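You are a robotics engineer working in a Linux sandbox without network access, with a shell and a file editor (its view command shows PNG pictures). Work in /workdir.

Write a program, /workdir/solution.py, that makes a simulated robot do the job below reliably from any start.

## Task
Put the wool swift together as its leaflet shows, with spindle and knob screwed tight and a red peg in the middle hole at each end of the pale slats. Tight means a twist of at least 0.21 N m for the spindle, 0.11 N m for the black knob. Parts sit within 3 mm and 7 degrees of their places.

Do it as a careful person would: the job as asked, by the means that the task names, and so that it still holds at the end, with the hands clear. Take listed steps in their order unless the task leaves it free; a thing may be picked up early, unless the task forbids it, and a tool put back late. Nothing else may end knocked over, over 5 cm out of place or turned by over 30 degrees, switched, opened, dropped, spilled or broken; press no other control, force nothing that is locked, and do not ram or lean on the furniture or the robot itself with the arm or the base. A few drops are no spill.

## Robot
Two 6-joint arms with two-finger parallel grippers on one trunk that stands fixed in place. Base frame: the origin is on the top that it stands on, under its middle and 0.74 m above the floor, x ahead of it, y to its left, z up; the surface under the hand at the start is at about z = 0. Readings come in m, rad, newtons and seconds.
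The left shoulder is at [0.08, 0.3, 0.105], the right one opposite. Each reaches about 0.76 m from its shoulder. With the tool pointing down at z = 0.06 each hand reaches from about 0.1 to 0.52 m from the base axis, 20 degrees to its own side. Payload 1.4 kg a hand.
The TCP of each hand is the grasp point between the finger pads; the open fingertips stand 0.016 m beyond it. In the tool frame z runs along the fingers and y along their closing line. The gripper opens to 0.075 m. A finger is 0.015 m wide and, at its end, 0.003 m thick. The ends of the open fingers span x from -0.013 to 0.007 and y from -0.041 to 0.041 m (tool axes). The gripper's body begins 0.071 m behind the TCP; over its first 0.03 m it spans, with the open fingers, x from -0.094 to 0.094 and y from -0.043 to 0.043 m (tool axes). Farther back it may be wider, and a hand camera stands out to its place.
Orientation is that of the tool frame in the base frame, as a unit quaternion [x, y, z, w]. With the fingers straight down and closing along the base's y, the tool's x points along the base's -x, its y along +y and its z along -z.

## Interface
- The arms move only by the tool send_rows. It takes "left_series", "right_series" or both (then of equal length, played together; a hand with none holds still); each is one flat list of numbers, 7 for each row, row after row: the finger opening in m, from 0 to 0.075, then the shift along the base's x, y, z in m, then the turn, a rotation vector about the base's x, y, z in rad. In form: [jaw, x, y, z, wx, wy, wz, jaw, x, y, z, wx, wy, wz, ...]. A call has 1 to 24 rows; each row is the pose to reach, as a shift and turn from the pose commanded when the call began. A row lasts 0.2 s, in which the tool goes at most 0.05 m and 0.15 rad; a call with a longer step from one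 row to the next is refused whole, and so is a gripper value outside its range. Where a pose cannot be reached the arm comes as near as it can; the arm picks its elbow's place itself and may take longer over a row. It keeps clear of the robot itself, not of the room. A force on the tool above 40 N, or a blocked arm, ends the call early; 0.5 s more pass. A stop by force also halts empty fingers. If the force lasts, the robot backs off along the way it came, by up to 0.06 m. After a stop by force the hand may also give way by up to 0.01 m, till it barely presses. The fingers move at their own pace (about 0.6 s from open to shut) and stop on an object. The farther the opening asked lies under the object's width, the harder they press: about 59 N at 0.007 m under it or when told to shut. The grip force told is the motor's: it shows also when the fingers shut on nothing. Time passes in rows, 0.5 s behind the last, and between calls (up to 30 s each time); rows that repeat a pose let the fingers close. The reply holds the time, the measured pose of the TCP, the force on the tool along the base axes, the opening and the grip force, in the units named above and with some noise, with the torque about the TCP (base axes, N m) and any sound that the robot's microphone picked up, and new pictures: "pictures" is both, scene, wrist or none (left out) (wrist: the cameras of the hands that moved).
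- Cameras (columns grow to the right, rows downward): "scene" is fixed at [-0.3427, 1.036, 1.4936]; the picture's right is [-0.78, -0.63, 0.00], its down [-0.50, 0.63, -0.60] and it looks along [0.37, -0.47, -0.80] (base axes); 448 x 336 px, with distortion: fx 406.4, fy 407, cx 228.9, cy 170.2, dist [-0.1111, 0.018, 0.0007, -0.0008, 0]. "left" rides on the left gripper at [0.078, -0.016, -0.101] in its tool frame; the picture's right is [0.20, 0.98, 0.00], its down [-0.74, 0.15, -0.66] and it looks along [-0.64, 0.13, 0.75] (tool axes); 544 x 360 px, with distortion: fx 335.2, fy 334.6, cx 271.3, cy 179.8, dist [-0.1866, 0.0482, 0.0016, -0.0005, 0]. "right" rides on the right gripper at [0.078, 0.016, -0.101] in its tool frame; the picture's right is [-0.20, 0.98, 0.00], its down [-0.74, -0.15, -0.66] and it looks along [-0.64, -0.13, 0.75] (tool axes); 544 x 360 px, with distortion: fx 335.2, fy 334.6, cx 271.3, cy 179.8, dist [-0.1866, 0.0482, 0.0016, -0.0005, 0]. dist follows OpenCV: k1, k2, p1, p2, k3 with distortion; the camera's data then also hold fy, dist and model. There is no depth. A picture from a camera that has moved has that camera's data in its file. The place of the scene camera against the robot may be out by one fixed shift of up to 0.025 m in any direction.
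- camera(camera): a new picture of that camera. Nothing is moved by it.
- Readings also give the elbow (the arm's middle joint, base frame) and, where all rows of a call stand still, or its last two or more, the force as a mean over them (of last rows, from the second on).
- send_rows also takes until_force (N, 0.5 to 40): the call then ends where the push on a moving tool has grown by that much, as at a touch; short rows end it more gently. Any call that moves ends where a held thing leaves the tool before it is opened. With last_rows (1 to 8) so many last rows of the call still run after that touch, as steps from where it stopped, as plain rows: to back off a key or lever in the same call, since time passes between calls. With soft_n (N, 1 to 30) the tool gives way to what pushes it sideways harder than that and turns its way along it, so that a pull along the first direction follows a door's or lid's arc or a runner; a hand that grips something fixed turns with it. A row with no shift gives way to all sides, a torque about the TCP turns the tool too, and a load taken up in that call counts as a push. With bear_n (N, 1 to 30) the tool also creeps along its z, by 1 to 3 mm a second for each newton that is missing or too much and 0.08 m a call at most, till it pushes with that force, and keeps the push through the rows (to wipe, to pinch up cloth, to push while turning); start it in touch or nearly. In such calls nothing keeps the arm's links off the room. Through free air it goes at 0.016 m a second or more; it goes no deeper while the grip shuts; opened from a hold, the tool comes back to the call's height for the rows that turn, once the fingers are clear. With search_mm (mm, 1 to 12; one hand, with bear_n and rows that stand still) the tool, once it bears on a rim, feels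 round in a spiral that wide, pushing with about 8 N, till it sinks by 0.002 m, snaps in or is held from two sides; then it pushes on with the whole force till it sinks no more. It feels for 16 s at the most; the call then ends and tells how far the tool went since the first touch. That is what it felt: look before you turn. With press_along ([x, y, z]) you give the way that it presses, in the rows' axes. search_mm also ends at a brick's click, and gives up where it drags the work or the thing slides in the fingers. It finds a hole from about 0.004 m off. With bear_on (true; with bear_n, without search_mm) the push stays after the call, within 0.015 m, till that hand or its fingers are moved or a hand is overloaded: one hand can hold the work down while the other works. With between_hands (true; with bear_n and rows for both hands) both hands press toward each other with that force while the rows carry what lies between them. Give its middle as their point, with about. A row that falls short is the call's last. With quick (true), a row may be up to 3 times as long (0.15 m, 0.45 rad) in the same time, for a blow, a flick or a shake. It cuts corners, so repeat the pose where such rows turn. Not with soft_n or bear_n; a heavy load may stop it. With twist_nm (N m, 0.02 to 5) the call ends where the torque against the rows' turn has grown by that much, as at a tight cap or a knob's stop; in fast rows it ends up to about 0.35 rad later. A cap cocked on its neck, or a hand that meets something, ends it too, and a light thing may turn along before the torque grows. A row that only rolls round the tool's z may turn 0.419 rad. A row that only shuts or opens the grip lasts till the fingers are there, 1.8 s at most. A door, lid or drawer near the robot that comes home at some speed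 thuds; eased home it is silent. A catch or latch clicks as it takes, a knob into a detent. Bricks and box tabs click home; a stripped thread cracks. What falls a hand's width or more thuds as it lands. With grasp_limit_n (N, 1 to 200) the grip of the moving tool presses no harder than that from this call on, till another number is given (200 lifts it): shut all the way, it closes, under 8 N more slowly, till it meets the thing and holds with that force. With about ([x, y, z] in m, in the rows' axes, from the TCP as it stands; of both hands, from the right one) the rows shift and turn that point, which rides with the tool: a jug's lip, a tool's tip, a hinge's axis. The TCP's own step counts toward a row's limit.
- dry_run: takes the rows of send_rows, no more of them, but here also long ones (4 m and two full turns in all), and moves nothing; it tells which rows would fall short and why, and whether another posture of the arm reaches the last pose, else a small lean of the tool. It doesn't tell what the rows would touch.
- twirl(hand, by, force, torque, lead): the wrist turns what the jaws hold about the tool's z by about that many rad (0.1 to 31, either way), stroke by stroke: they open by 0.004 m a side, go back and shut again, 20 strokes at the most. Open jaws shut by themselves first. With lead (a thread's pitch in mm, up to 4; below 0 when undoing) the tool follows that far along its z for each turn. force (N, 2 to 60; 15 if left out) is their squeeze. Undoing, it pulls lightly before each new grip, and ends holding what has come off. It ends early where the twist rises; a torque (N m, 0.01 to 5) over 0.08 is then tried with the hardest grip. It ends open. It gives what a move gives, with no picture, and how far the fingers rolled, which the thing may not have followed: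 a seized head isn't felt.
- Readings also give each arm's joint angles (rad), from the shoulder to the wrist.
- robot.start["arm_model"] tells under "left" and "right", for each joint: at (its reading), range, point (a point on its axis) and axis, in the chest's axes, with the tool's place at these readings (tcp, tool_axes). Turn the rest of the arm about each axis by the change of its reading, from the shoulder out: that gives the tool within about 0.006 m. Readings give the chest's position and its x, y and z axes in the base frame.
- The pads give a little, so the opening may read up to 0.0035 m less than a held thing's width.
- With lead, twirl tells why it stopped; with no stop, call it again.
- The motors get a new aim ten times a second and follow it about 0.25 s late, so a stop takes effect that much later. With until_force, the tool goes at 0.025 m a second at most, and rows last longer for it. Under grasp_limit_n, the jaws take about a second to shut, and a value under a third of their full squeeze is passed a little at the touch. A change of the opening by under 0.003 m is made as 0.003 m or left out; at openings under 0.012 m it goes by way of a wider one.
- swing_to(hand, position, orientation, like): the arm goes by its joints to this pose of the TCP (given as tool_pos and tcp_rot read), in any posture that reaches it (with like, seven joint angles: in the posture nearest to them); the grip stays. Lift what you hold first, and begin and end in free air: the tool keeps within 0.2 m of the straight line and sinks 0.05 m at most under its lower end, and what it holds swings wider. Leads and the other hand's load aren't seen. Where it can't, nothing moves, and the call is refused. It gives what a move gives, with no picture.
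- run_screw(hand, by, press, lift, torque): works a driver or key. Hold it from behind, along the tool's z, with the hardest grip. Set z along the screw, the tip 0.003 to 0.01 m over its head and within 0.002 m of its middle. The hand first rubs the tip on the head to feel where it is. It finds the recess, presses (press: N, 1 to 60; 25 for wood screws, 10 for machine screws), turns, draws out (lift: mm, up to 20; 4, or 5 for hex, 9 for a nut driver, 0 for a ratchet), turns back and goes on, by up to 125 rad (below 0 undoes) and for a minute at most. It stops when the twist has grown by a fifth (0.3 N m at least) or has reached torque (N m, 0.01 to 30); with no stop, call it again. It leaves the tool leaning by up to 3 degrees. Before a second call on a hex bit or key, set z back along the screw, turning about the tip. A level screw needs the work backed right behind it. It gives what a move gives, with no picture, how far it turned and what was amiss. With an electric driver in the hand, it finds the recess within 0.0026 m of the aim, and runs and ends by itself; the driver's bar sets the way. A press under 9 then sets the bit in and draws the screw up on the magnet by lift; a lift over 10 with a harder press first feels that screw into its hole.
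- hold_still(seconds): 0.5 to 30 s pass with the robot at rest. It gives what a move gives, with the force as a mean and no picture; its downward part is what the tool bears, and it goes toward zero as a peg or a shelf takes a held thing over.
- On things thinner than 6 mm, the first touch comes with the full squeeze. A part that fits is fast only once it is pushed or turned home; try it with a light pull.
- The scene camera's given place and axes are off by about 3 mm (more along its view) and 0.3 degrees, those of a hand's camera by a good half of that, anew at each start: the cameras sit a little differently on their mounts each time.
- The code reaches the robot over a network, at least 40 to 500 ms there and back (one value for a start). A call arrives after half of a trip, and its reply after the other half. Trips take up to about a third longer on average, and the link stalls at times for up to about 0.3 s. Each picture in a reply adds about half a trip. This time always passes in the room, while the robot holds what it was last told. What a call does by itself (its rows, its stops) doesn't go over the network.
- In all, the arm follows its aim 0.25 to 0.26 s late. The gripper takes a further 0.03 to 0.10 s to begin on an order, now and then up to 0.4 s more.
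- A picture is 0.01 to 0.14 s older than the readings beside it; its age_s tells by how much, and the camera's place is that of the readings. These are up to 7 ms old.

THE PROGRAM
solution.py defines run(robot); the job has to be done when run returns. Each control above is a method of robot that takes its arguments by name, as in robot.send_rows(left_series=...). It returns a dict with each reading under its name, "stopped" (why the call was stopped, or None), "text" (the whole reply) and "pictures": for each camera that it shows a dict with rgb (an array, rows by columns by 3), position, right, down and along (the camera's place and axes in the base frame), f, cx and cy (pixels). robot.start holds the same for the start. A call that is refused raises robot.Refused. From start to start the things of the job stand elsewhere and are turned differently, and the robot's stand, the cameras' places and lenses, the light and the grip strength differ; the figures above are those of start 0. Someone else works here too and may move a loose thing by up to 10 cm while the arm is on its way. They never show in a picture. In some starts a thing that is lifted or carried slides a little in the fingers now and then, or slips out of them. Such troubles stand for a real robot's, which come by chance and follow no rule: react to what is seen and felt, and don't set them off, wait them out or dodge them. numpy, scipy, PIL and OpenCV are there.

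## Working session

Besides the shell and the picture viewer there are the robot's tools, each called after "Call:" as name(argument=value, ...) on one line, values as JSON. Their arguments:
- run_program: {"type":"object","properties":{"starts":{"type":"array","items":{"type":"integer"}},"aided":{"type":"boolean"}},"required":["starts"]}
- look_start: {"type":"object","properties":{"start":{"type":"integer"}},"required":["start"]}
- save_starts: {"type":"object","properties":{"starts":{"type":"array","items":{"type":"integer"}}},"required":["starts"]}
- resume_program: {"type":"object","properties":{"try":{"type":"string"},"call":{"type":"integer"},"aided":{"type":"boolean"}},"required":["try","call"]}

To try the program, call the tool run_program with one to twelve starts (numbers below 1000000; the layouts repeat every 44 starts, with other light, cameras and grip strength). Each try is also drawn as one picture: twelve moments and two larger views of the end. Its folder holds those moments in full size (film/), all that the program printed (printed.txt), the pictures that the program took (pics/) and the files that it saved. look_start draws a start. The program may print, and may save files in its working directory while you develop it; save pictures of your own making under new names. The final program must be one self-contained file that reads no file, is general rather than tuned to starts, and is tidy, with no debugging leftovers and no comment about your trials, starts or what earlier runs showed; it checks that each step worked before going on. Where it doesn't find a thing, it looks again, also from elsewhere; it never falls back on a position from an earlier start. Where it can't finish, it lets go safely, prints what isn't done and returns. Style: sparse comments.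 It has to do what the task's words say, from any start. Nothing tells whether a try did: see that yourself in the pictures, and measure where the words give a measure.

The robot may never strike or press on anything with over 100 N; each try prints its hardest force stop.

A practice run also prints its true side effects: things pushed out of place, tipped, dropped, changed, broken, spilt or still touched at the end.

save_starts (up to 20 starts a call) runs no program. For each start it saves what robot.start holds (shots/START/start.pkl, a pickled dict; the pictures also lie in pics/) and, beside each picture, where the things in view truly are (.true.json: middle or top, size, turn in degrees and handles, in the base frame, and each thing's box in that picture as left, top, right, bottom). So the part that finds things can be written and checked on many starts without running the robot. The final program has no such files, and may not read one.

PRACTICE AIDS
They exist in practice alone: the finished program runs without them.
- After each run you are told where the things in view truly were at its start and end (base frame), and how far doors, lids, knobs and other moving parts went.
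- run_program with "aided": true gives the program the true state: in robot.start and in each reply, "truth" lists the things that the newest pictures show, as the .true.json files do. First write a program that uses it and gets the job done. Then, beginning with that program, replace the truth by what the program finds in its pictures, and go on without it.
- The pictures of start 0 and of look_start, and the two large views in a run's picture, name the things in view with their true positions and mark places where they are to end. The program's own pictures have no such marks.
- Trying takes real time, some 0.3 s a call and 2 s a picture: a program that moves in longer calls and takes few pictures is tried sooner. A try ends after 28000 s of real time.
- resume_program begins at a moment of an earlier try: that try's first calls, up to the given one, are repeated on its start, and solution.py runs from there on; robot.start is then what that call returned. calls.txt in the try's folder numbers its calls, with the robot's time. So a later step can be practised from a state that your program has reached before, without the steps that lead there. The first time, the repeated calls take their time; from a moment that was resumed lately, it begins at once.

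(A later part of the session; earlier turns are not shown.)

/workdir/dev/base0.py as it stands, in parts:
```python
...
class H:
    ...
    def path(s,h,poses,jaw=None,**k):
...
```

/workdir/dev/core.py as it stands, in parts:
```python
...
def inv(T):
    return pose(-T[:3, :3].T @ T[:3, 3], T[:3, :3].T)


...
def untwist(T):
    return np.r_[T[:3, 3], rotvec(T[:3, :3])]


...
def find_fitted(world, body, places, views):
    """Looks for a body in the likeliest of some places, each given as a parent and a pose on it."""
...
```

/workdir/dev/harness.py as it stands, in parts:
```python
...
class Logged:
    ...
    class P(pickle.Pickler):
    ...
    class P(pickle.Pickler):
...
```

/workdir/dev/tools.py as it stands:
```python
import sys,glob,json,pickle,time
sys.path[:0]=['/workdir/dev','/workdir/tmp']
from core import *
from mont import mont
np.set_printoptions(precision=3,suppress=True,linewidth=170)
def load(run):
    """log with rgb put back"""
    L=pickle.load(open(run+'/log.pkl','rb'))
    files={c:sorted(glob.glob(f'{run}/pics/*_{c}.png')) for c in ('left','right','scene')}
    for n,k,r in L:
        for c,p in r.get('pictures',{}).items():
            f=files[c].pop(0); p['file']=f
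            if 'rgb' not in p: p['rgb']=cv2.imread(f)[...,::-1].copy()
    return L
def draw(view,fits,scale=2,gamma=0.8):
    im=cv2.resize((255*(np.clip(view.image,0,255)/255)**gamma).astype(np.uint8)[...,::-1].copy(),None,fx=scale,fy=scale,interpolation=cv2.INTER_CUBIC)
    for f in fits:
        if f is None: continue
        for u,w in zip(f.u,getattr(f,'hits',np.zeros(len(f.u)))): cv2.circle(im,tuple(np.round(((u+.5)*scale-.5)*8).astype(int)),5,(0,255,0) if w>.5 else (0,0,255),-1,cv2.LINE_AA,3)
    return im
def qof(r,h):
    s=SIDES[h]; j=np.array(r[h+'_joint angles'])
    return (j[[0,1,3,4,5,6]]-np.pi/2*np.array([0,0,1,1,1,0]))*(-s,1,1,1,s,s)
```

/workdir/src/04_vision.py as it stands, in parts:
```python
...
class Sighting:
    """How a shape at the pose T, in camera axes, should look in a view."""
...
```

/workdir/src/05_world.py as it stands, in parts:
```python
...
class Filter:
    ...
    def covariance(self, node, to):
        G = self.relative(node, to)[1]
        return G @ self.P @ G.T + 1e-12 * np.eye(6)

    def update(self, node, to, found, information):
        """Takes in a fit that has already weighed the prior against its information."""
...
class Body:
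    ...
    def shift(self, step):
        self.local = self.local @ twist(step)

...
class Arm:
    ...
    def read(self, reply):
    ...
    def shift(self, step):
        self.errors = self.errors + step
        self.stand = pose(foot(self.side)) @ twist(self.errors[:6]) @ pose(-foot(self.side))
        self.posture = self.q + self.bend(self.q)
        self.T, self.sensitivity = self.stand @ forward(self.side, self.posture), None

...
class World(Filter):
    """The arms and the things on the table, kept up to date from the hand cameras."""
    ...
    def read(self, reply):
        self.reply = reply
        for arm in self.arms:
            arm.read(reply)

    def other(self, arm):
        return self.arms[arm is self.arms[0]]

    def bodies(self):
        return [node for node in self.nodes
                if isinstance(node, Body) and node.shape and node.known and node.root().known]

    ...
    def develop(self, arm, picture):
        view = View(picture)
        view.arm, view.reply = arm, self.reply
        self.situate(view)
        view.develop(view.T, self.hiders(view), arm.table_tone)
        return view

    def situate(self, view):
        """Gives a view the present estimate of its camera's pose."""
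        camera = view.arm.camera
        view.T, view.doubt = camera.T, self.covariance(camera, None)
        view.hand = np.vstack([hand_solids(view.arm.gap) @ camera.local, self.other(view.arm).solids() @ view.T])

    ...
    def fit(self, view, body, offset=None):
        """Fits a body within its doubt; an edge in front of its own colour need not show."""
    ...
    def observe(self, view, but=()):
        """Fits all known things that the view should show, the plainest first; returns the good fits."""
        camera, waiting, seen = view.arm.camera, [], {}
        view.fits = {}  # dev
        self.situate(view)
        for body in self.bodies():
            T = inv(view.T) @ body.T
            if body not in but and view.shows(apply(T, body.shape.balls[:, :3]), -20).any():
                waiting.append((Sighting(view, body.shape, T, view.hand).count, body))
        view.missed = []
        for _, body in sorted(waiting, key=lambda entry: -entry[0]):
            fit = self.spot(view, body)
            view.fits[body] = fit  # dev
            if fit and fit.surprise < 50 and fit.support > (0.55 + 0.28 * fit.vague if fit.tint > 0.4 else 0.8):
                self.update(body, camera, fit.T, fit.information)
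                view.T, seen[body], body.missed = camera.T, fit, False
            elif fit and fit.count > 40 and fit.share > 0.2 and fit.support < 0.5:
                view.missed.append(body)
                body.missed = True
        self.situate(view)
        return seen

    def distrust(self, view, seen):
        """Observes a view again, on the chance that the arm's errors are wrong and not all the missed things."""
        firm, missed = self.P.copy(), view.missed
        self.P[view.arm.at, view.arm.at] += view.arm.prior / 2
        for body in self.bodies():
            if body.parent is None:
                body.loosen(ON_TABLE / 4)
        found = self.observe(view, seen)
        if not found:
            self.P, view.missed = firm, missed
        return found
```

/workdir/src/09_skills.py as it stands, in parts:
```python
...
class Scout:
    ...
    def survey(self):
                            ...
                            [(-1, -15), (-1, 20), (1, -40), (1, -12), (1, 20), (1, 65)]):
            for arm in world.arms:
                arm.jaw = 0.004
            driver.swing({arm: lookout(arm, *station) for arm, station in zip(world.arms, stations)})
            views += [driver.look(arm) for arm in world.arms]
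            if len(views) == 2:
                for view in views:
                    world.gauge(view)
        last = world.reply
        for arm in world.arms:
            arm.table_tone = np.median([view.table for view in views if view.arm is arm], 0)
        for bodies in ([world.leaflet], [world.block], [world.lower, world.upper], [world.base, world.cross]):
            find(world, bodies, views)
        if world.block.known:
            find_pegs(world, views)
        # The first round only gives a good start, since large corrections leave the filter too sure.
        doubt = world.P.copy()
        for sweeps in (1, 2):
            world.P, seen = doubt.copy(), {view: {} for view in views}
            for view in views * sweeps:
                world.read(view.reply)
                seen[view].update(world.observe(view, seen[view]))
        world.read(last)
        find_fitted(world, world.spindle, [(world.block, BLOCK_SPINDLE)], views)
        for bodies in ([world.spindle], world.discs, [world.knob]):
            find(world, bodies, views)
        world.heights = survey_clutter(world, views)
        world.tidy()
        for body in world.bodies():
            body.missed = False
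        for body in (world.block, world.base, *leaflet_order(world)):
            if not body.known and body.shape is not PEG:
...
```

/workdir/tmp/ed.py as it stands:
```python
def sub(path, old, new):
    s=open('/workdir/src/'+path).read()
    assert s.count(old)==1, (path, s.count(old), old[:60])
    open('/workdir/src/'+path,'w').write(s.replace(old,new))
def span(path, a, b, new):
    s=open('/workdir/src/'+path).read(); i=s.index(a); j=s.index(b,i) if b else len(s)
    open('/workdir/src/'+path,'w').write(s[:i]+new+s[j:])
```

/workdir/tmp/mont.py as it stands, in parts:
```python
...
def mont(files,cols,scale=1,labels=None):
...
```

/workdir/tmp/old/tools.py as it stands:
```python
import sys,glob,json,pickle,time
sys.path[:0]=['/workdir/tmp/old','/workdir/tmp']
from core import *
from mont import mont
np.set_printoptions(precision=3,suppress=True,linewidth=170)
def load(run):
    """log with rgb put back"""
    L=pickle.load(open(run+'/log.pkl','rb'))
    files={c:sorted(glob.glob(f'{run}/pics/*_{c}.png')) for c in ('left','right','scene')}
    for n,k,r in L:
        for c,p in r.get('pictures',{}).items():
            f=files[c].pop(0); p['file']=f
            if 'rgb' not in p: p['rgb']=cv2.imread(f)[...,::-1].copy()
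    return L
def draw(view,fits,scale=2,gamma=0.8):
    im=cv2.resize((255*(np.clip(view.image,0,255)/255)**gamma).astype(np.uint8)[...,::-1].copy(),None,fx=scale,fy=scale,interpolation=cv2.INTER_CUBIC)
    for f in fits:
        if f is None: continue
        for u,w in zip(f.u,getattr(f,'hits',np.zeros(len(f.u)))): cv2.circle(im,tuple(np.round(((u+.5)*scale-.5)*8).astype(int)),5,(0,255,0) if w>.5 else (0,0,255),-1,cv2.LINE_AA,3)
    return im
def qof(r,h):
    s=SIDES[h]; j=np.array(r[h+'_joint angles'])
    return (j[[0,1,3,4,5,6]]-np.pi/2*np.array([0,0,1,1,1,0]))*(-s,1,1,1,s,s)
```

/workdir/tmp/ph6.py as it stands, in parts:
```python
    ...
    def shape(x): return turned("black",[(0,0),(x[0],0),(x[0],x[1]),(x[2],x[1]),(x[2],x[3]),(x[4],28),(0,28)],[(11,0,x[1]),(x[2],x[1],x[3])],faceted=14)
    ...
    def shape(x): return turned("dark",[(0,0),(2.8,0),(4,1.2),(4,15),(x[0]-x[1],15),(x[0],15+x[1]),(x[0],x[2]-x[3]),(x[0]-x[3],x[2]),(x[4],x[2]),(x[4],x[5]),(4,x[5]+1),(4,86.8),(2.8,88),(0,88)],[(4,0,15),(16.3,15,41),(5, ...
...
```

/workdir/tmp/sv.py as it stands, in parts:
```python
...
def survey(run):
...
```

```bash
cd /workdir && cat src/10_task.py; cat mk.py dev/harness.py dev/full.py tmp/sv.py tmp/ed.py
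```

```text
# ---------------------------------------------------------------- the job

def seated(body, seat):
    """Whether a part lies in its seat, as far as the cameras have seen."""
    if not body.known or body.missed or body.parent is not seat.anchor:
        return False
    offset = inv(seat.local) @ body.local
    return norm(offset[:3, 3]) < 0.0025 and offset[2, 2] > np.cos(5 * DEG)


class Builder(Fitter):
    """Follows the leaflet, trying each step anew from whatever state a mishap has left."""

    def __init__(self, robot):
        super().__init__(robot)
        self.site, self.tried, self.fallen = None, [], []

    def persist(self, step, *arguments):
        for attempt in range(TRIES):
            try:
                if attempt:
                    self.recover(attempt % 2 == 0)
                return step(*arguments)
            except Trouble as trouble:
                last = trouble
                self.note("TROUBLE", trouble)
                print("Trying again: %s." % trouble)
        raise last

    def recover(self, afresh):
        """Frees the hands and finds what has fallen; a held part is put down if the step is to start afresh."""
        world = self.world
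        self.driver.call("hold_still", seconds=0.5)
        world.jostle()
        for arm in world.arms:
            if arm.load and not self.gripping(arm):
                arm.load.attach(None)
                self.fallen.append(arm.load)
                arm.load.known, arm.load = False, None
            if not arm.load and not arm.jaw:
                self.driver.jaws(arm, max(arm.gap + 0.015, arm.hold.parting))
        for arm in sorted(world.arms, key=lambda arm: bool(arm.load)):
            self.withdraw(arm)
            if world.other(arm).load:
                self.park(arm)
        for arm in world.arms:
            if arm.load and afresh:
                self.set_aside(arm)
        while self.fallen:
            self.locate(self.fallen.pop())

    def set_aside(self, arm):
        """Puts the held part down on a free place."""
        body = arm.load
        self.park(self.world.other(arm))
        _, hold = stopover(self.world, body, self.site, arm)
        if hold is None:
            raise Trouble("there is no place to put the %s down" % body.name)
        arm.hold = arm.hold._replace(place=hold.place, parting=hold.parting)
        self.put(arm, hold.place @ inv(hold.grasp.tool))

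    def move(self, body, hold):
        self.pick(body, hold)
        self.put(hold.arm, hold.place @ inv(hold.grasp.tool))

    def fetch(self, body, seat):
        """Gets a part into a hand that can take it to its seat or the site, by way of other places if need be."""
        world = self.world
        for _ in range(6):
            if isinstance(body.parent, Arm):
                return body.parent
            if not body.known or body.missed:
                self.locate(body)
            places = seatings(world, body, seat.anchor.T @ seat.local if seat else self.site, seat)
            ways = [hold._replace(cost=hold.cost + sum(
                1.5 for arm, tool in self.tried if arm is hold.arm and np.allclose(tool, hold.grasp.tool)))
                for hold in holds(world, body, ratings(world, body, body.T, clearing(world, body)), places)]
            ways.sort(key=lambda hold: hold.cost)
            cost, detour = stopover(world, body, self.site) if cheapest(ways) > RELAY else (np.inf, None)
            self.note("fetch", body.name, cheapest(ways), cost)
            if cost + 2 < cheapest(ways):
                self.move(body, detour)
            elif ways:
                self.note("hold", ways[0].arm.name, ways[0].grasp.tool[:3, 3] * 1000, np.arctan2(ways[0].grasp.tool[0, 2], -ways[0].grasp.tool[2, 2]), ways[0].gap)
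                self.tried.append((ways[0].arm, ways[0].grasp.tool))
                self.pick(body, ways[0])
            else:
                body.missed = True
                break
        raise Trouble("the %s cannot be taken to its place" % body.name)

    def clear_site(self, margin):
        """Moves small parts out of the way of the swift."""
        world = self.world
        for body, crowded in in_the_way(world, np.array([(*self.site[:2, 3], heading(self.site))]), margin).items():
            if crowded[0] and not any(arm.load for arm in world.arms):
                if body.missed:
                    self.locate(body)
                hold = stopover(world, body, self.site)[1]
                if hold:
                    self.move(body, hold)

    def lay_base(self):
        world, base = self.world, self.world.base
        for arm in world.arms:
            if arm.load:
                self.set_aside(arm)
        if not base.known or base.missed:
            self.locate(base)
        self.site = choose_site(world)
        self.note("site", self.site[:2, 3] * 1000, heading(self.site) / DEG)
        self.clear_site(0.042)
        if norm(self.site - base.T) > 0.05:
            self.put(self.fetch(base, None), self.site)
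        if base.missed:
            raise Trouble("the base slat is not where it was put")

    def install(self, body, seat):
        """Takes a part from wherever it is into its seat, and checks that it stays there."""
        world, thread = self.world, THREADS.get(body.shape)
        if world.base.missed:
            self.regain_base()
        if not isinstance(body.parent, Arm) and (not body.known or body.missed):
            self.locate(body)
        self.site = world.base.T
        offset = (body.local - seat.local)[:3, 3]
        started = thread and body.parent is seat.anchor and norm(offset[:2]) < 0.002 and offset[2] < seat.depth
        if not started and not seated(body, seat):
            self.clear_site(0.028)
            arm = self.fetch(body, seat)
            anchor = seat.anchor.T
            turned = seat._replace(local=inv(anchor) @ self.carry(arm, anchor @ seat.local, seat.depth + HOVER))
            self.mate(arm, turned, thread.length if thread else 0)
            if thread and arm.T[2, 2] < -0.85:
                self.park(world.other(arm))
                self.start_thread(arm, pose(apply(seat.anchor.T, seat.local[:3, 3])))
            self.let_go(arm)
            body.attach(seat.anchor)
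            body.loosen(np.r_[spread(0.6, 1)[:2], 1.2 * MM, DEG, DEG, DEG])
            world.jostle()
            self.confirm(body, self.back_off(arm))
        if thread:
            self.screw(body, seat)
            self.confirm(body, {})
        self.note("placed", body.name, (body.local - seat.local)[:3, 3] * 1000, np.arccos(min(body.local[2, 2], 1)) / DEG, heading(body.local) / DEG)
        if not seated(body, seat):
            raise Trouble("the %s does not sit right" % body.name)
        if len(body.shape.flanks):
            body.reset(seat.anchor, seat.local, seat.play)
        body.seat = seat._replace(local=min(spins(body.shape, seat.local), key=lambda T: norm(T - body.local)))

    def confirm(self, body, seen):
        """Looks from other sides till a part has been seen where it should be."""
        sights = []
        for _ in range(3):
            if body in seen:
                return
            sight, seen = self.inspect(apply(body.T, body.shape.balls[:, :3].mean(0)), 0.24, [body], sights)
            sights += [sight] * (sight is not None)
        if body not in seen:
            body.missed = True
            raise Trouble("the %s is not to be seen in its place" % body.name)

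    def regain_base(self):
        sights = []
        for _ in range(3):
            if self.world.base.missed:
                sight, _ = self.inspect(self.world.base.T[:3, 3], 0.36, self.world.bodies(), sights)
                sights += [sight] * (sight is not None)

    def next_peg(self):
        """The hole that is hardest to reach, and the best peg for it."""
        world = self.world
        holes = [seat for seat in list(leaflet_order(world).values())[-4:] if not any(
            peg.seat and norm((peg.T - seat.anchor.T @ seat.local)[:3, 3]) < 0.01 for peg in world.pegs)]
        loose = [peg for peg in world.pegs if not peg.seat]
        picks = {peg: ratings(world, peg, peg.T) for peg in loose}
        options = []
        for seat in holes:
            places = seatings(world, loose[0], seat.anchor.T @ seat.local, seat)
            costs = [min(cheapest(holds(world, peg, picks[peg], places)), 50) + 5 * peg.T[0, 3] for peg in loose]
            options.append((min(costs) + 10 * (seat.anchor.T @ seat.local)[0, 3], loose[np.argmin(costs)], seat))
        return max(options, key=lambda option: option[0])[1:]

    def square_up(self):
        """Swings the pale slats, by a peg, to lie midway between the dark ones."""
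        world = self.world
        for _ in range(3):
            self.confirm(world.lower, {})
            error = wrap(heading(world.lower.local) - np.pi / 4, np.pi / 2)
            self.note("square", error / DEG)
            if abs(error) < 3 * DEG:
                return
            axis = world.spindle.T
            swing = axis @ flat(0, 0, -error) @ inv(axis)
            ways = [(hold, peg) for peg in world.pegs for hold in holds(
                world, peg, ratings(world, peg, peg.T, 0), ratings(world, peg, swing @ peg.T, 0))[:1]]
            if not ways:
                break
            hold, peg = min(ways, key=lambda way: way[0].cost)
            self.grip(peg, hold)
            shift = (swing @ peg.T - peg.T)[:3, 3]
            self.driver.line(hold.arm, pose(shift) @ hold.arm.T, 0.004, touching=True)
            world.lower.local = world.lower.local @ flat(0, 0, -error)
            self.let_go(hold.arm)
            world.jostle()
            self.back_off(hold.arm)
        raise Trouble("the pale slats do not lie midway between the dark ones")

    def done(self, what):
        self.tried = []
        print("Done: %s." % what)

    def build(self):
        world = self.world
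        if world.heights is None:
            self.survey()
            self.done("survey")
        if self.site is None:
            self.persist(self.lay_base)
            self.done("base slat")
        for index in range(7):
            if not world.discs[0].known and world.discs[1].known:
                world.discs.reverse()
            body, seat = list(leaflet_order(world).items())[index]
            if not body.seat:
                self.persist(self.install, body, seat)
                self.done(body.name)
        while not all(peg.seat for peg in world.pegs):
            self.persist(self.install, *self.next_peg())
            self.done("peg")
        self.persist(self.square_up)
        for arm in world.arms:
            self.park(arm)


def run(robot):
    Builder(robot).build()
#!/usr/bin/env python3
import glob,sys
parts=[open(f).read().strip('\n') for f in sorted(glob.glob('/workdir/src/*.py'))]
core='\n\n\n'.join(parts)+'\n'
open('/workdir/dev/core.py','w').write(core)
if len(sys.argv)>1:
    extra='' if sys.argv[1]=='final' else ''.join('\n\n'+open(f).read() for f in sys.argv[1:])
    open('/workdir/solution.py','w').write(core+extra)
import gzip, pickle, time, os, traceback, sys
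np.set_printoptions(precision=2, suppress=True, linewidth=170)
class Logged:
    def __init__(s, robot, n=0):
        s.robot, s.start, s.Refused, s.n = robot, robot.start, robot.Refused, n
        s.log = [('start', {}, s.strip(robot.start))]; s.f = open('dbg.txt', 'w', buffering=1); s.t = robot.start.get('time_s', 0)
    def strip(s, r): return {k: ({c: {a: b for a, b in p.items() if a != 'rgb'} for c, p in v.items()} if k == 'pictures' else v) for k, v in r.items()}
    def __getattr__(s, name):
        def call(**k):
            r = getattr(s.robot, name)(**k); s.n += 1; s.log.append((name, k, s.strip(r))); s.t = r.get('time_s', s.t)
            extra = [l for l in r.get('text', '').split('\n') if l and not l.startswith(('left_', 'right_', 'chest', 'time_s', 'left joints allow', 'right joints allow', 'truth', 'picture', 'head pan'))]
            if name != 'camera' and (extra or r['stopped']): s.say('  <', name, r['stopped'], ' | '.join(extra)[:500])
            return r
        return call
    def say(s, *a): print(f'{s.n:3d} {s.t:5.0f}', *[round(x, 4) if isinstance(x, float) else x for x in a], file=s.f)
R = None
Scout.note = lambda self, *a: R.say(*a)
def _done(self, what):
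    self.tried = []; R.say('DONE', what); where(self); checkpoint(self, str(R.n))
Builder.done = _done
_observe = World.observe
def observe(self, view, but=()):
    seen = _observe(self, view, but); observe.n += 1
    R.say(f'v{observe.n}', view.arm.name[0], ' '.join(f"{'' if b in seen else '!'}{'M' if hasattr(f,'moved') else ''}{b.name[:3]}:{f.count},{f.support:.2f},{f.tint:.1f},{f.surprise:.0f}" for b, f in view.fits.items() if f and (b not in seen and f.count > 40 or f.surprise > 15 or hasattr(f,'moved') or f.support < 0.75 and f.count > 40) and b.name != 'leaflet'))
    im = cv2.resize((255 * (np.clip(view.image, 0, 255) / 255) ** 0.8).astype(np.uint8)[..., ::-1].copy(), None, fx=2, fy=2, interpolation=cv2.INTER_CUBIC)
    for f in view.fits.values():
        if f:
            for u, w in zip(f.u, f.hits): cv2.circle(im, tuple(np.round(((u + .5) * 2 - .5) * 8).astype(int)), 7, (0, 255, 0) if w > .5 else (0, 0, 255), -1, cv2.LINE_AA, 3)
    cv2.imwrite(f'v{observe.n:03d}.jpg', im, [cv2.IMWRITE_JPEG_QUALITY, 85])
    R.fits.append((R.n, view.arm.name, view.T, view.arm.q.copy(), view.arm.play.copy(), view.arm.T, [(b.name, b in seen, f.T, f.information) for b, f in view.fits.items() if f]))
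    return seen
observe.n = 0
World.observe = observe
_look = Driver.look
def dlook(self, arm):
    view = _look(self, arm); w = self.world
    keep = w.clutter, w.heights; w.clutter = w.heights = None
    class P(pickle.Pickler):
        def persistent_id(s, o): return plain(o)
    pic = dict(R.log[-1][2]['pictures'][arm.name], rgb=cv2.imencode('.jpg', view.rgb, [cv2.IMWRITE_JPEG_QUALITY, 98, cv2.IMWRITE_JPEG_SAMPLING_FACTOR, cv2.IMWRITE_JPEG_SAMPLING_FACTOR_444])[1])
    reply, w.reply = w.reply, None
    with gzip.open(f'w{R.n:04d}.gz', 'wb', 1) as f: P(f).dump((arm.name, pic, w))
    w.clutter, w.heights = keep; w.reply = reply
    return view
Driver.look = dlook
SHAPES = {k: v for k, v in globals().items() if isinstance(v, Shape)}
def plain(o):
    if isinstance(o, Shape): return ('shape', next(k for k, v in SHAPES.items() if v is o))
    if o is R: return ('robot', '')
    if isinstance(o, (View, Sighting)): return ('none', '')
    if isinstance(o, type) and o.__name__ in globals() and globals()[o.__name__] is o and o.__module__ == Shape.__module__: return ('class', o.__name__)
def checkpoint(job, tag):
    class P(pickle.Pickler):
        def persistent_id(s, o): return plain(o)
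    with open(f'ck_{tag}.pkl', 'wb') as f: P(f).dump((R.n, job))
    R.say('CHECKPOINT', tag, R.n)
def restore(path):
    class U(pickle.Unpickler):
        def persistent_load(s, p): return {'shape': SHAPES, 'class': globals(), 'robot': {'': R}, 'none': {'': None}}[p[0]][p[1]]
    n, job = U(open(path, 'rb')).load()
    if R: R.n = n
    return job
def where(job):
    R.say(' '.join(f"{b.name[:3]}{(b.T[:3, 3] * 1000).round().astype(int).tolist()}" for b in job.world.bodies() if not b.seat).replace(', ', ','))
def run(robot):
    global R
    R = Logged(robot); R.fits = []; t0 = time.time()
    try: main(R)
    except Exception:
        R.say(" | ".join(f"{f.name}:{f.lineno}" for f in traceback.extract_tb(sys.exc_info()[2])), traceback.format_exc().splitlines()[-1]); print(traceback.format_exc().splitlines()[-1][:200])
    finally:
        pickle.dump(R.log, open('log.pkl', 'wb')); pickle.dump(R.fits, open('fits.pkl', 'wb'))
        R.say('real', round(time.time() - t0), 'cpu', round(time.process_time()))
def main(robot):
    Builder(robot).build()
# replay of the survey on logged runs:  sv.py RUN...
import sys; sys.path.insert(0,'/workdir/dev')
from tools import *
import os
class Replay:
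    Refused=Over
    def __init__(s,run):
        L=pickle.load(open(run+'/log.pkl','rb'))[:24]
        files={c:sorted(glob.glob(f'{run}/pics/*_{c}.png')) for c in ('left','right','scene')}
        for n,k,r in L:
            for c,p in r.get('pictures',{}).items(): p['rgb']=cv2.imread(files[c].pop(0))[...,::-1].copy()
        s.start=L[0][2]; s.L=L[1:22]
    def __getattr__(s,name):
        def call(**k):
            if not s.L: raise Trouble('log over')
            n,_,r=s.L.pop(0); assert n==name,(n,name); return r
        return call
def truth(run):
    s=int(run.split('start')[1])%44
    out={}
    for f in glob.glob(f'/workdir/shots/{s if s!=23 else 67}/pics/*.true.json'):
        for o in json.load(open(f))['things']: out[(o['name'],tuple(o['centre']))]=o
    return list(out.values())
V=os.environ.get('V')
def survey(run):
    job=Builder(Replay(run)); w=job.world
    job.locate=lambda b:None
    obs=World.observe
    log=[]
    def observe(self,view,*a,**k):
        seen=obs(self,view,*a,**k); log.append(view)
        if V: print(view.arm.name[0],' '.join(f"{'' if b in seen else '!'}{b.name[:3]}:{f.count},{f.support:.2f},{f.surprise:.0f}" for b,f in view.fits.items() if f))
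        return seen
    World.observe=observe
    try: job.survey()
    finally: World.observe=obs
    return job,log
if __name__=='__main__':
    for run in sys.argv[1:]:
        t0=time.time(); job,log=survey(run); w=job.world; T=truth(run); out=[]
        for b in w.nodes:
            if isinstance(b,Body) and b.shape and b.shape not in (PEG,LEAFLET):
                if not b.known: out.append(b.name[:3]+':MISSING'); continue
                p=b.shape.middle(b.T) if b.shape is not SPINDLE else apply(b.T,Z*0.044)
                key={'bas':'threaded','cro':'dark cross','low':'pale','upp':'pale','spi':'spindle','kno':'knob','dis':'disc','blo':'block'}[b.name[:3]]
                d=min([norm(np.array(o['centre'][:2])-p[:2]) for o in T if key in o['name']],default=np.nan)
                out.append(f'{b.name[:3]}:{d*1000:.0f}')
        chi=[round(float(norm(a.errors[:36]/np.maximum(a.SPREAD[:36],1e-6))),1) for a in w.arms]
        # residual check: how well everything fits afterwards
        last=w.reply; bad=tot=0
        for view in dict.fromkeys(log):
            w.read(view.reply); w.situate(view)
            for b in w.bodies():
                if b.shape is not LEAFLET and view.shows(apply(inv(view.T)@b.T,b.shape.balls[:,:3])).any():
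                    f=w.fit(view,b)
                    if f and f.count>60: tot+=1; bad+=f.support<0.7
        print(run[5:],' '.join(out),'chi',chi,f'bad {bad}/{tot}',f'{time.time()-t0:.0f}s',flush=True)
def sub(path, old, new):
    s=open('/workdir/src/'+path).read()
    assert s.count(old)==1, (path, s.count(old), old[:60])
    open('/workdir/src/'+path,'w').write(s.replace(old,new))
def span(path, a, b, new):
    s=open('/workdir/src/'+path).read(); i=s.index(a); j=s.index(b,i) if b else len(s)
    open('/workdir/src/'+path,'w').write(s[:i]+new+s[j:])
```

```bash
cd /workdir && export OMP_NUM_THREADS=1 && ./mk.py && V=1 python3 tmp/sv.py runs/025_start22 2>&1 | tail -50; cat tmp/e2.py; cat tmp/sv2.py
```

```text
l low:243,0.96,33 upp:154,0.88,5
r blo:189,0.92,1 peg:113,1.00,0 peg:108,1.00,0 peg:67,0.96,0 lea:48,1.00,2 peg:23,1.00,0
l upp:363,0.80,50 low:345,0.96,8 !lea:53,0.82,16 !cro:118,0.78,6
r 
l upp:452,0.87,45 low:364,0.89,21 cro:267,0.91,1 !bas:14,0.27,0
r cro:355,0.97,11 low:330,1.00,9 upp:246,0.99,2 bas:137,1.00,1 lea:49,1.00,7
l low:265,0.75,28 cro:227,0.90,1 upp:181,0.91,1 bas:85,1.00,15 lea:39,0.95,18
r bas:238,0.96,2 peg:92,0.97,3 peg:94,0.94,1 blo:75,0.82,0 lea:67,0.97,7
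l bas:265,0.86,5 cro:128,0.79,5 lea:74,1.00,0
r bas:221,0.92,1 blo:151,0.96,8 peg:100,1.00,5 peg:85,1.00,1 peg:117,0.99,0 peg:115,0.83,0
l blo:260,0.99,11 bas:258,0.96,3 peg:114,0.91,1 peg:108,1.00,1 peg:113,1.00,0 peg:93,1.00,0 lea:46,0.78,2
r blo:132,0.97,0 bas:40,1.00,0
l low:251,0.96,27 upp:139,0.99,15
r blo:128,0.98,0 peg:113,1.00,0 peg:111,1.00,0 peg:67,0.96,0 lea:48,1.00,1 peg:23,1.00,0
l low:331,0.81,13 upp:313,0.86,6 !lea:53,0.46,9 !cro:123,0.75,8
r 
l low:177,0.75,21 upp:222,0.94,11 !cro:249,0.75,8
r cro:355,0.97,0 low:47,0.78,17 !upp:137,0.73,1 bas:137,1.00,1 lea:49,1.00,6
l !upp:266,0.68,48 !low:262,0.49,11 !cro:227,0.30,43 !bas:38,0.30,8
r bas:238,0.96,5 peg:76,1.00,1 peg:94,0.95,1 blo:74,0.82,0 lea:67,0.97,3
l bas:262,0.85,35 cro:152,0.56,11 !lea:77,0.21,2
r bas:221,0.93,8 blo:151,0.97,2 peg:99,1.00,2 peg:85,0.99,0 peg:115,0.88,0 peg:117,0.99,1
l !blo:261,0.31,11 !bas:218,0.34,1 !peg:91,0.48,22 !peg:122,0.45,5 !peg:118,0.57,2 !peg:112,0.50,0 !lea:56,0.32,19
r blo:132,0.97,1 bas:40,1.00,2
l 
r 
l !lea:48,0.32,2 !cro:37,0.68,1
r 
l !cro:145,0.22,24
r !upp:90,0.56,20
l !cro:224,0.22,1 upp:189,0.76,3 !low:147,0.34,21 !bas:52,0.33,11
r 
l !lea:77,0.18,1
r 
l !blo:261,0.34,7 !bas:259,0.81,58 !peg:123,0.49,7 !peg:120,0.46,4 !peg:118,0.58,2 !peg:112,0.50,1 !lea:57,0.34,12
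r 
025_start22 bas:18 cro:29 low:60 upp:53 spi:8 kno:6 dis:19 dis:MISSING blo:nan chi [32.7, 6.2] bad 10/44 23s
import sys; sys.path.insert(0,'tmp')
from ed import *
sub('09_skills.py','''        seen = {view: {} for view in views}
        for view in views * 2:
            world.read(view.reply)
            seen[view].update(world.observe(view, seen[view]))
''','''        # The first round only gives a good start, since large corrections leave the filter too sure.
        doubt = world.P.copy()
        for sweeps in (1, 2):
            world.P, seen = doubt.copy(), {view: {} for view in views}
            for view in views * sweeps:
                world.read(view.reply)
                seen[view].update(world.observe(view, seen[view]))
''')
sub('05_world.py','0.55 + 0.25 * fit.vague','0.55 + 0.28 * fit.vague')
sub('04_vision.py','ramp(sighting.scatter(cov), 3, 10)','ramp(sighting.scatter(cov), 3, 9)')
import sys; sys.path.insert(0,'tmp')
from sv import *
np.set_printoptions(precision=0,suppress=True,linewidth=220,formatter={'float':lambda x:f'{x:4.0f}'})
g=World.gauge
def gauge(s,view):
    b=view.arm.camera.local; g(s,view); print('gauge',view.arm.name,untwist(inv(b)@view.arm.camera.local)*1e4)
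World.gauge=gauge
job,log=survey(sys.argv[1]); w=job.world
for a in w.arms: print(a.errors*1000)
for b in w.bodies(): print(b.name[:3],b.T[:3,3]*1000,end=' ')
print()
for o in truth(sys.argv[1]): print(o['name'][:8],np.array(o['centre'])*1000,end=' ')
ims=[]
for view in log[:12:2][1:5]:
    w.read(view.reply); w.situate(view)
    fits=[w.fit(view,b) for b in w.bodies()]
    ims.append(cv2.resize(draw(view,fits),None,fx=.5,fy=.5,interpolation=cv2.INTER_AREA))
cv2.imwrite('tmp/a.png',mont(ims,2))
```

```bash
cd /workdir && export OMP_NUM_THREADS=1 && cat > tmp/sv3.py <<'E'
import sys; sys.path.insert(0,'tmp')
from sv import *
np.set_printoptions(precision=1,suppress=True,linewidth=220)
ims=[]; n=[0]
obs=World.observe
want=[int(a) for a in sys.argv[2:]]
def observe(self,view,*a,**k):
    self.situate(view)
    pri={b:(inv(view.T)@b.T,np.sqrt(np.diag(self.covariance(b,view.arm.camera)))) for b in self.bodies()}
    seen=obs(self,view,*a,**k)
    if n[0] in want:
        for b,f in view.fits.items():
            if f: print(n[0],b.name[:3],untwist(inv(pri[b][0])@f.T)*1000,pri[b][1]*1000,round(f.support,2),round(f.surprise))
        ims.append(draw(view,list(view.fits.values())))
        print(view.arm.errors[:36]*1000)
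    n[0]+=1
    return seen
World.observe=observe
job,log=survey(sys.argv[1])
cv2.imwrite('tmp/a.png',cv2.resize(mont(ims,2),None,fx=.7,fy=.7,interpolation=cv2.INTER_AREA))
E
python3 tmp/sv3.py runs/025_start22 0 2 12 14
```

```text
0 low [  4.8  -5.5 -12.3 182.2 -29.2  20.9] [ 25.3  23.9   9.   39.3  50.  106.7] 0.96 33
0 upp [  -6.7  -20.3  -24.9 -154.4   49.2    7.1] [ 24.6  24.3  12.3  39.3  50.  106.7] 0.88 5
[-18.2 -22.2  -3.1  11.  -21.2  -1.   -0.6  -0.3  -3.1 -77.6 131.5 -25.6  -0.7   0.9  -0.1  -0.2   0.8   0.3   0.   -0.2  -0.1   2.4   7.1  -0.   -3.2   0.   -0.   -0.    0.3   0.1  -0.7  -0.1  -0.   -0.2   0.2  -0.2]
2 upp [ 31.1  -3.7  32.7  67.4 -48.8   0.3] [ 5.2  5.   5.1 15.6 13.7  8.8] 0.8 50
2 low [-33.7   0.8  26.7 -72.4  54.4 -13.4] [ 4.8  4.8  3.8 15.4 13.9  8.4] 0.96 8
2 lea [ -6.5  33.6   3.8 100.4 -46.9   9.9] [12.5 12.8 10.  22.7 13.9 32.5] 0.82 16
2 cro [ 24.4  55.6  15.4  76.9 -51.9  -0.1] [ 21.1  20.6   2.8  15.4  13.9 103.5] 0.78 6
[ -1.2  -6.5  -4.6  29.8 -10.1  -0.3  -0.2  -1.3  -1.3  -5.4  68.2  79.7  -0.7  -1.3   0.9  -0.4   0.3  -2.1   0.    0.4   1.    5.7   9.    0.1  -3.2   0.2  -2.5  -1.4   3.8  -0.5   0.1   0.4   0.1   0.5  -0.3  -1.4]
12 low [ -4.3 -12.   -3.  158.7  27.   10.5] [ 25.5  24.   10.2  38.5  50.5 106.7] 0.96 27
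12 upp [ -47.4  -74.1   -8.4 -189.4   -7.7 -121.3] [ 24.9  24.4  12.8  38.7  50.3 106.7] 0.99 15
[ -29.5  -26.6    2.9    8.7  -13.8   -5.9   -3.5    4.9   -3.8 -116.   183.     8.8    1.1   -1.5    1.    -0.6    7.3    5.6    0.     0.1    0.9   13.7  -18.4   -0.2   -4.    -0.    -2.7   -1.7    1.7    0.3   -0.5
   -0.8   -0.     0.5    0.5   -0.3]
14 low [ -4.6  14.    7.9  -5.3  29.4 -13.4] [ 4.7  4.9  4.1 14.2 14.5  8.4] 0.81 13
14 upp [  3.7 -14.2  11.6  14.  -33.  -12.8] [ 4.   5.3  4.1 14.2 14.6  8. ] 0.86 6
14 lea [ 26.8  18.8  34.2  16.4 -41.2  -3.3] [12.7 13.  10.4 21.7 14.6 32.7] 0.46 9
14 cro [ 32.   54.3  10.8  15.4 -33.6  43. ] [ 21.2  20.5   2.9  14.1  14.7 103.3] 0.75 8
[-23.1 -23.5  -2.9  12.  -18.8  -0.5  -0.3  -0.8  -6.  -86.1 146.6  -3.8  -2.5   0.4   1.2  -0.5   7.2   5.9   0.   -0.2   1.2  17.5 -18.2  -0.3  -5.1   0.1  -3.9  -1.6   0.5   0.4   2.7  -0.5   0.    0.4   0.5   2. ]
```

View /workdir/tmp/a.png

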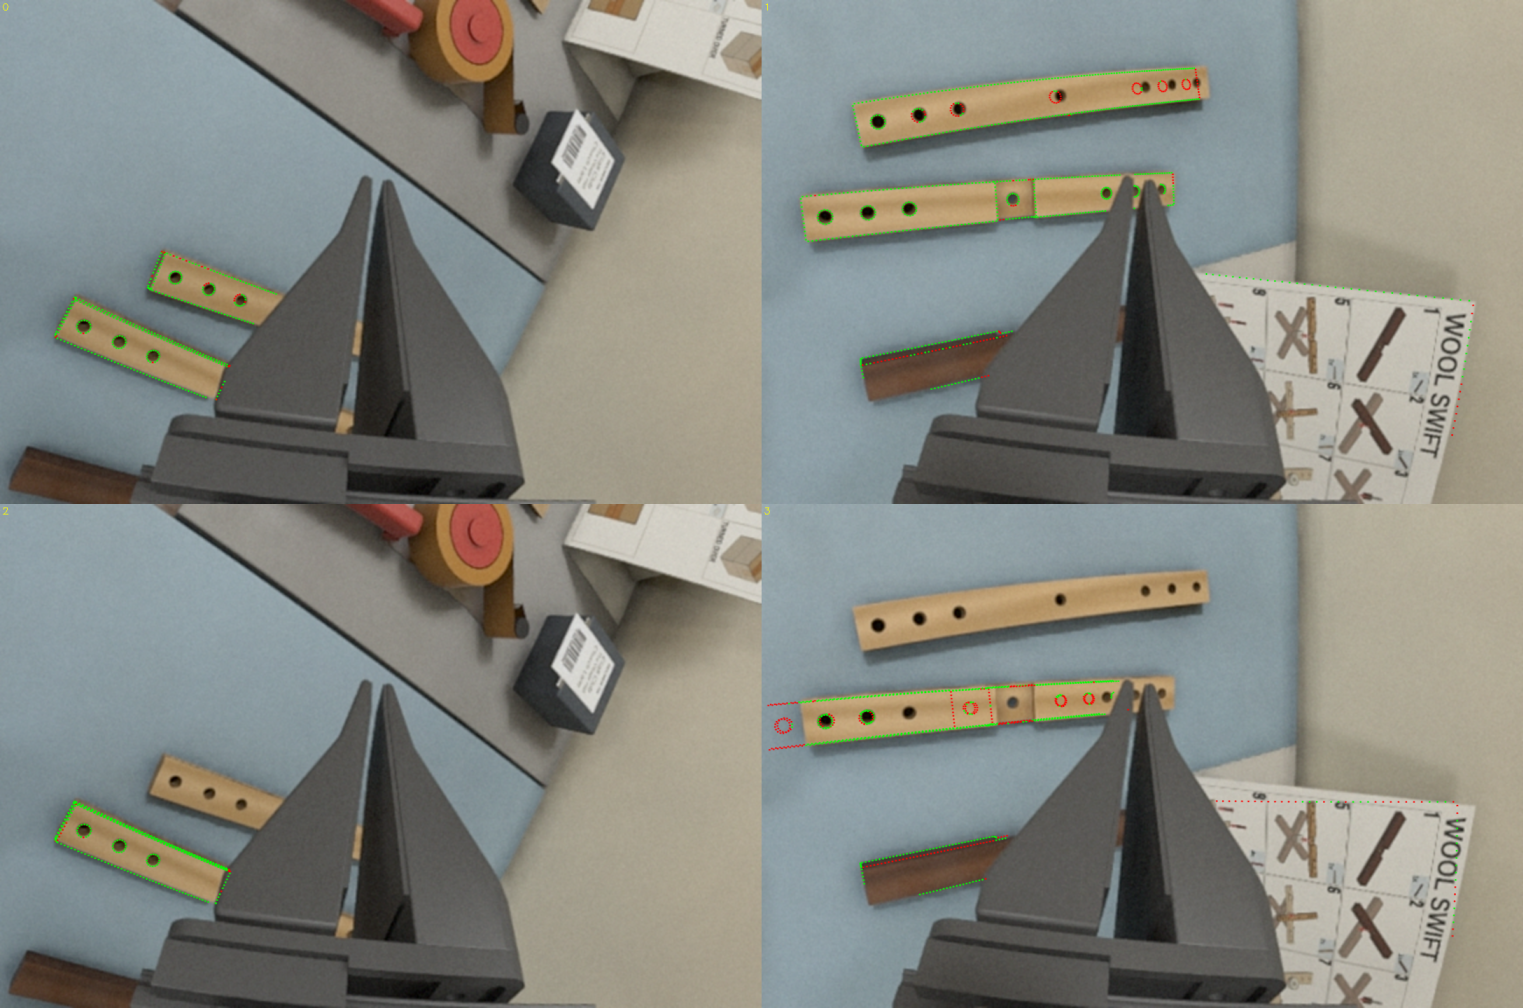

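```bash
cd /workdir && export OMP_NUM_THREADS=1 && ls runs/025_start22 | grep -v '^[vw]' | head -30; cat > tmp/e3.py <<'E'
import sys; sys.path.insert(0,'tmp')
from ed import *
span('09_skills.py','        # The first round only gives','        find_fitted(world, world.spindle','''        world.reconcile(views)
''')
sub('09_skills.py','''        last = world.reply
''','')
sub('05_world.py','''            if fit and fit.surprise < 50 and fit.support > (0.55 + 0.28 * fit.vague if fit.tint > 0.4 else 0.8):''',
'''            if (fit and fit.surprise < 50 - 32 * fit.vague
                    and fit.support > (0.55 + 0.28 * fit.vague if fit.tint > 0.4 else 0.8)):''')
sub('05_world.py','''        view.arm, view.reply = arm, self.reply
''','''        view.arm, view.moment = arm, self.moment()
''')
sub('05_world.py','''    def other(self, arm):''','''    def moment(self):
        return self.reply, [arm.play for arm in self.arms]

    def recall(self, reply, plays):
        self.read(reply)
        for arm, arm.play in zip(self.arms, plays):
            arm.shift(0)

    def other(self, arm):''')
sub('05_world.py','''    def distrust(self, view, seen):''','''    def reconcile(self, views):
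        """Observes earlier views, the richest first, and anew, since large corrections leave the filter too sure."""
        def wealth(view):
            return sum(Sighting(view, body.shape, inv(view.T) @ body.T, view.hand).share ** 2
                       for body in self.bodies() if not len(body.shape.flanks))

        now, doubt, views = self.moment(), self.P.copy(), sorted(views, key=wealth, reverse=True)
        for sweeps in (2, 1):
            self.P, seen = 0.99 * self.P + 0.01 * doubt, {view: {} for view in views}
            for view in views * sweeps:
                self.recall(*view.moment)
                seen[view].update(self.observe(view, seen[view]))
        self.recall(*now)

    def distrust(self, view, seen):''')
s=open('tmp/sv.py').read().replace('w.read(view.reply)','w.recall(*view.moment)'); open('tmp/sv.py','w').write(s)
s=open('tmp/sv2.py').read().replace('w.read(view.reply)','w.recall(*view.moment)'); open('tmp/sv2.py','w').write(s)
E
python3 tmp/e3.py; ./mk.py; V=1 python3 tmp/sv.py runs/025_start22 2>&1 | tail -50
```

```text
calls.txt
ck_156.pkl
ck_31.pkl
ck_47.pkl
dbg.txt
film
film.png
fits.pkl
log.pkl
pics
printed.txt
solution.py
l upp:363,0.99,3 low:369,1.00,1 cro:270,0.93,1 !bas:75,0.22,8
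r cro:355,0.97,2 low:330,1.00,0 upp:246,0.99,1 bas:137,1.00,1 lea:49,0.98,0
l low:346,1.00,1 upp:360,1.00,1 cro:120,0.97,1 !lea:54,0.47,3
l blo:260,0.97,1 bas:258,0.96,0 peg:114,0.92,0 peg:113,1.00,0 peg:106,1.00,0 peg:91,1.00,0 lea:46,0.85,3
l low:263,0.76,3 cro:227,0.97,5 upp:182,0.91,0 bas:85,1.00,0 lea:39,0.95,5
l bas:266,0.87,0 cro:128,0.71,2 lea:74,1.00,0
r bas:225,0.92,2 blo:153,0.97,1 peg:101,0.99,1 peg:85,0.98,1 peg:115,0.85,0 peg:117,0.99,0
r bas:238,0.96,0 peg:77,1.00,1 peg:93,0.95,0 blo:76,0.82,0 lea:67,1.00,0
r blo:194,0.99,0 peg:113,1.00,0 peg:111,1.00,0 peg:67,0.96,0 !lea:47,0.45,1 peg:22,1.00,0
l low:243,0.95,2 upp:194,0.95,0
r blo:132,0.97,1 bas:40,1.00,0
r 
l 
r 
l lea:55,0.87,5
l 
l 
l 
r 
r 
r lea:47,0.96,4
l 
r 
r 
l upp:363,0.99,0 low:368,1.00,0 cro:269,0.93,0
r cro:355,0.97,0 low:330,1.00,0 upp:246,0.99,0 bas:137,1.00,0 lea:49,0.96,1
l low:417,0.95,1 upp:360,1.00,2 cro:119,0.97,0 !lea:54,0.29,2
l blo:262,0.99,0 bas:258,0.96,0 peg:114,0.92,0 peg:103,1.00,0 peg:107,1.00,0 peg:91,1.00,0 lea:45,0.84,2
l low:263,0.76,1 cro:227,0.97,2 upp:182,0.91,0 bas:85,1.00,0 lea:39,0.92,4
l bas:266,0.87,0 cro:128,0.73,2 lea:74,1.00,0
r bas:221,0.93,0 blo:152,0.97,0 peg:102,1.00,1 peg:84,0.98,0 peg:115,0.84,0 peg:117,0.99,0
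r bas:238,0.96,0 peg:77,1.00,0 peg:93,0.96,0 blo:76,0.82,0 lea:67,1.00,0
r blo:194,0.97,1 peg:113,1.00,0 peg:111,1.00,0 peg:67,0.96,0 !lea:47,0.48,1 peg:22,1.00,0
l low:242,0.95,0 upp:194,0.94,0
r blo:132,0.97,0 bas:40,1.00,0
r 
025_start22 bas:3 cro:3 low:3 upp:3 spi:4 kno:2 dis:3 dis:MISSING blo:nan chi [8.4, 5.2] bad 0/47 26s
```

```bash
cd /workdir && export OMP_NUM_THREADS=1 && (python3 tmp/sv.py runs/025_start{3,5,8,12,13,32} > tmp/o1.txt 2>&1 & python3 tmp/sv.py runs/025_start43 runs/023_start{1,3,8,21} > tmp/o2.txt 2>&1; wait); cat tmp/o1.txt tmp/o2.txt; ls runs
```

```text
025_start3 bas:2 cro:2 low:3 upp:3 spi:2 kno:3 dis:2 dis:3 blo:3 chi [7.1, 16.7] bad 0/40 23s
025_start5 bas:1 cro:1 low:2 upp:3 spi:3 kno:2 dis:2 dis:363 blo:nan chi [5.6, 10.8] bad 1/46 17s
025_start8 bas:2 cro:4 low:4 upp:5 spi:2 kno:1 dis:2 dis:1 blo:nan chi [11.6, 7.9] bad 3/42 17s
025_start12 bas:3 cro:3 low:3 upp:3 spi:3 kno:1 dis:1 dis:2 blo:nan chi [4.3, 5.4] bad 3/41 19s
025_start13 bas:0 cro:0 low:1 upp:1 spi:1 kno:2 dis:2 dis:155 blo:1 chi [5.2, 4.9] bad 0/46 18s
025_start32 bas:2 cro:2 low:2 upp:2 spi:2 kno:2 dis:3 dis:3 blo:2 chi [6.2, 10.1] bad 0/41 19s
025_start43 bas:2 cro:2 low:3 upp:4 spi:3 kno:3 dis:2 dis:3 blo:nan chi [7.1, 3.2] bad 1/42 19s
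023_start1 bas:4 cro:4 low:4 upp:5 spi:4 kno:4 dis:2 dis:4 blo:nan chi [6.3, 5.6] bad 0/41 16s
023_start3 bas:1 cro:2 low:1 upp:1 spi:2 kno:3 dis:1 dis:2 blo:1 chi [8.6, 16.2] bad 0/40 21s
023_start8 bas:3 cro:212 low:5 upp:7 spi:1 kno:2 dis:2 dis:2 blo:nan chi [12.4, 8.0] bad 4/43 20s
023_start21 bas:4 cro:5 low:5 upp:6 spi:4 kno:5 dis:5 dis:5 blo:nan chi [11.9, 9.2] bad 0/41 17s
002_start1
005_start1
006_start0
007_start1
008_start1
008_start2
009_start1
010_start11
010_start16
010_start20
010_start21
010_start25
010_start27
010_start3
010_start38
010_start40
010_start9
011_start3
012_start3
013_start3
014_start3
015_start3
016_start3
017_start3
018_start3
019_start3
020_start3
021_start3
022_start3
023_start1
023_start21
023_start3
023_start8
024_start3
025_start12
025_start13
025_start22
025_start3
025_start32
025_start43
025_start5
025_start8
026_start3
```

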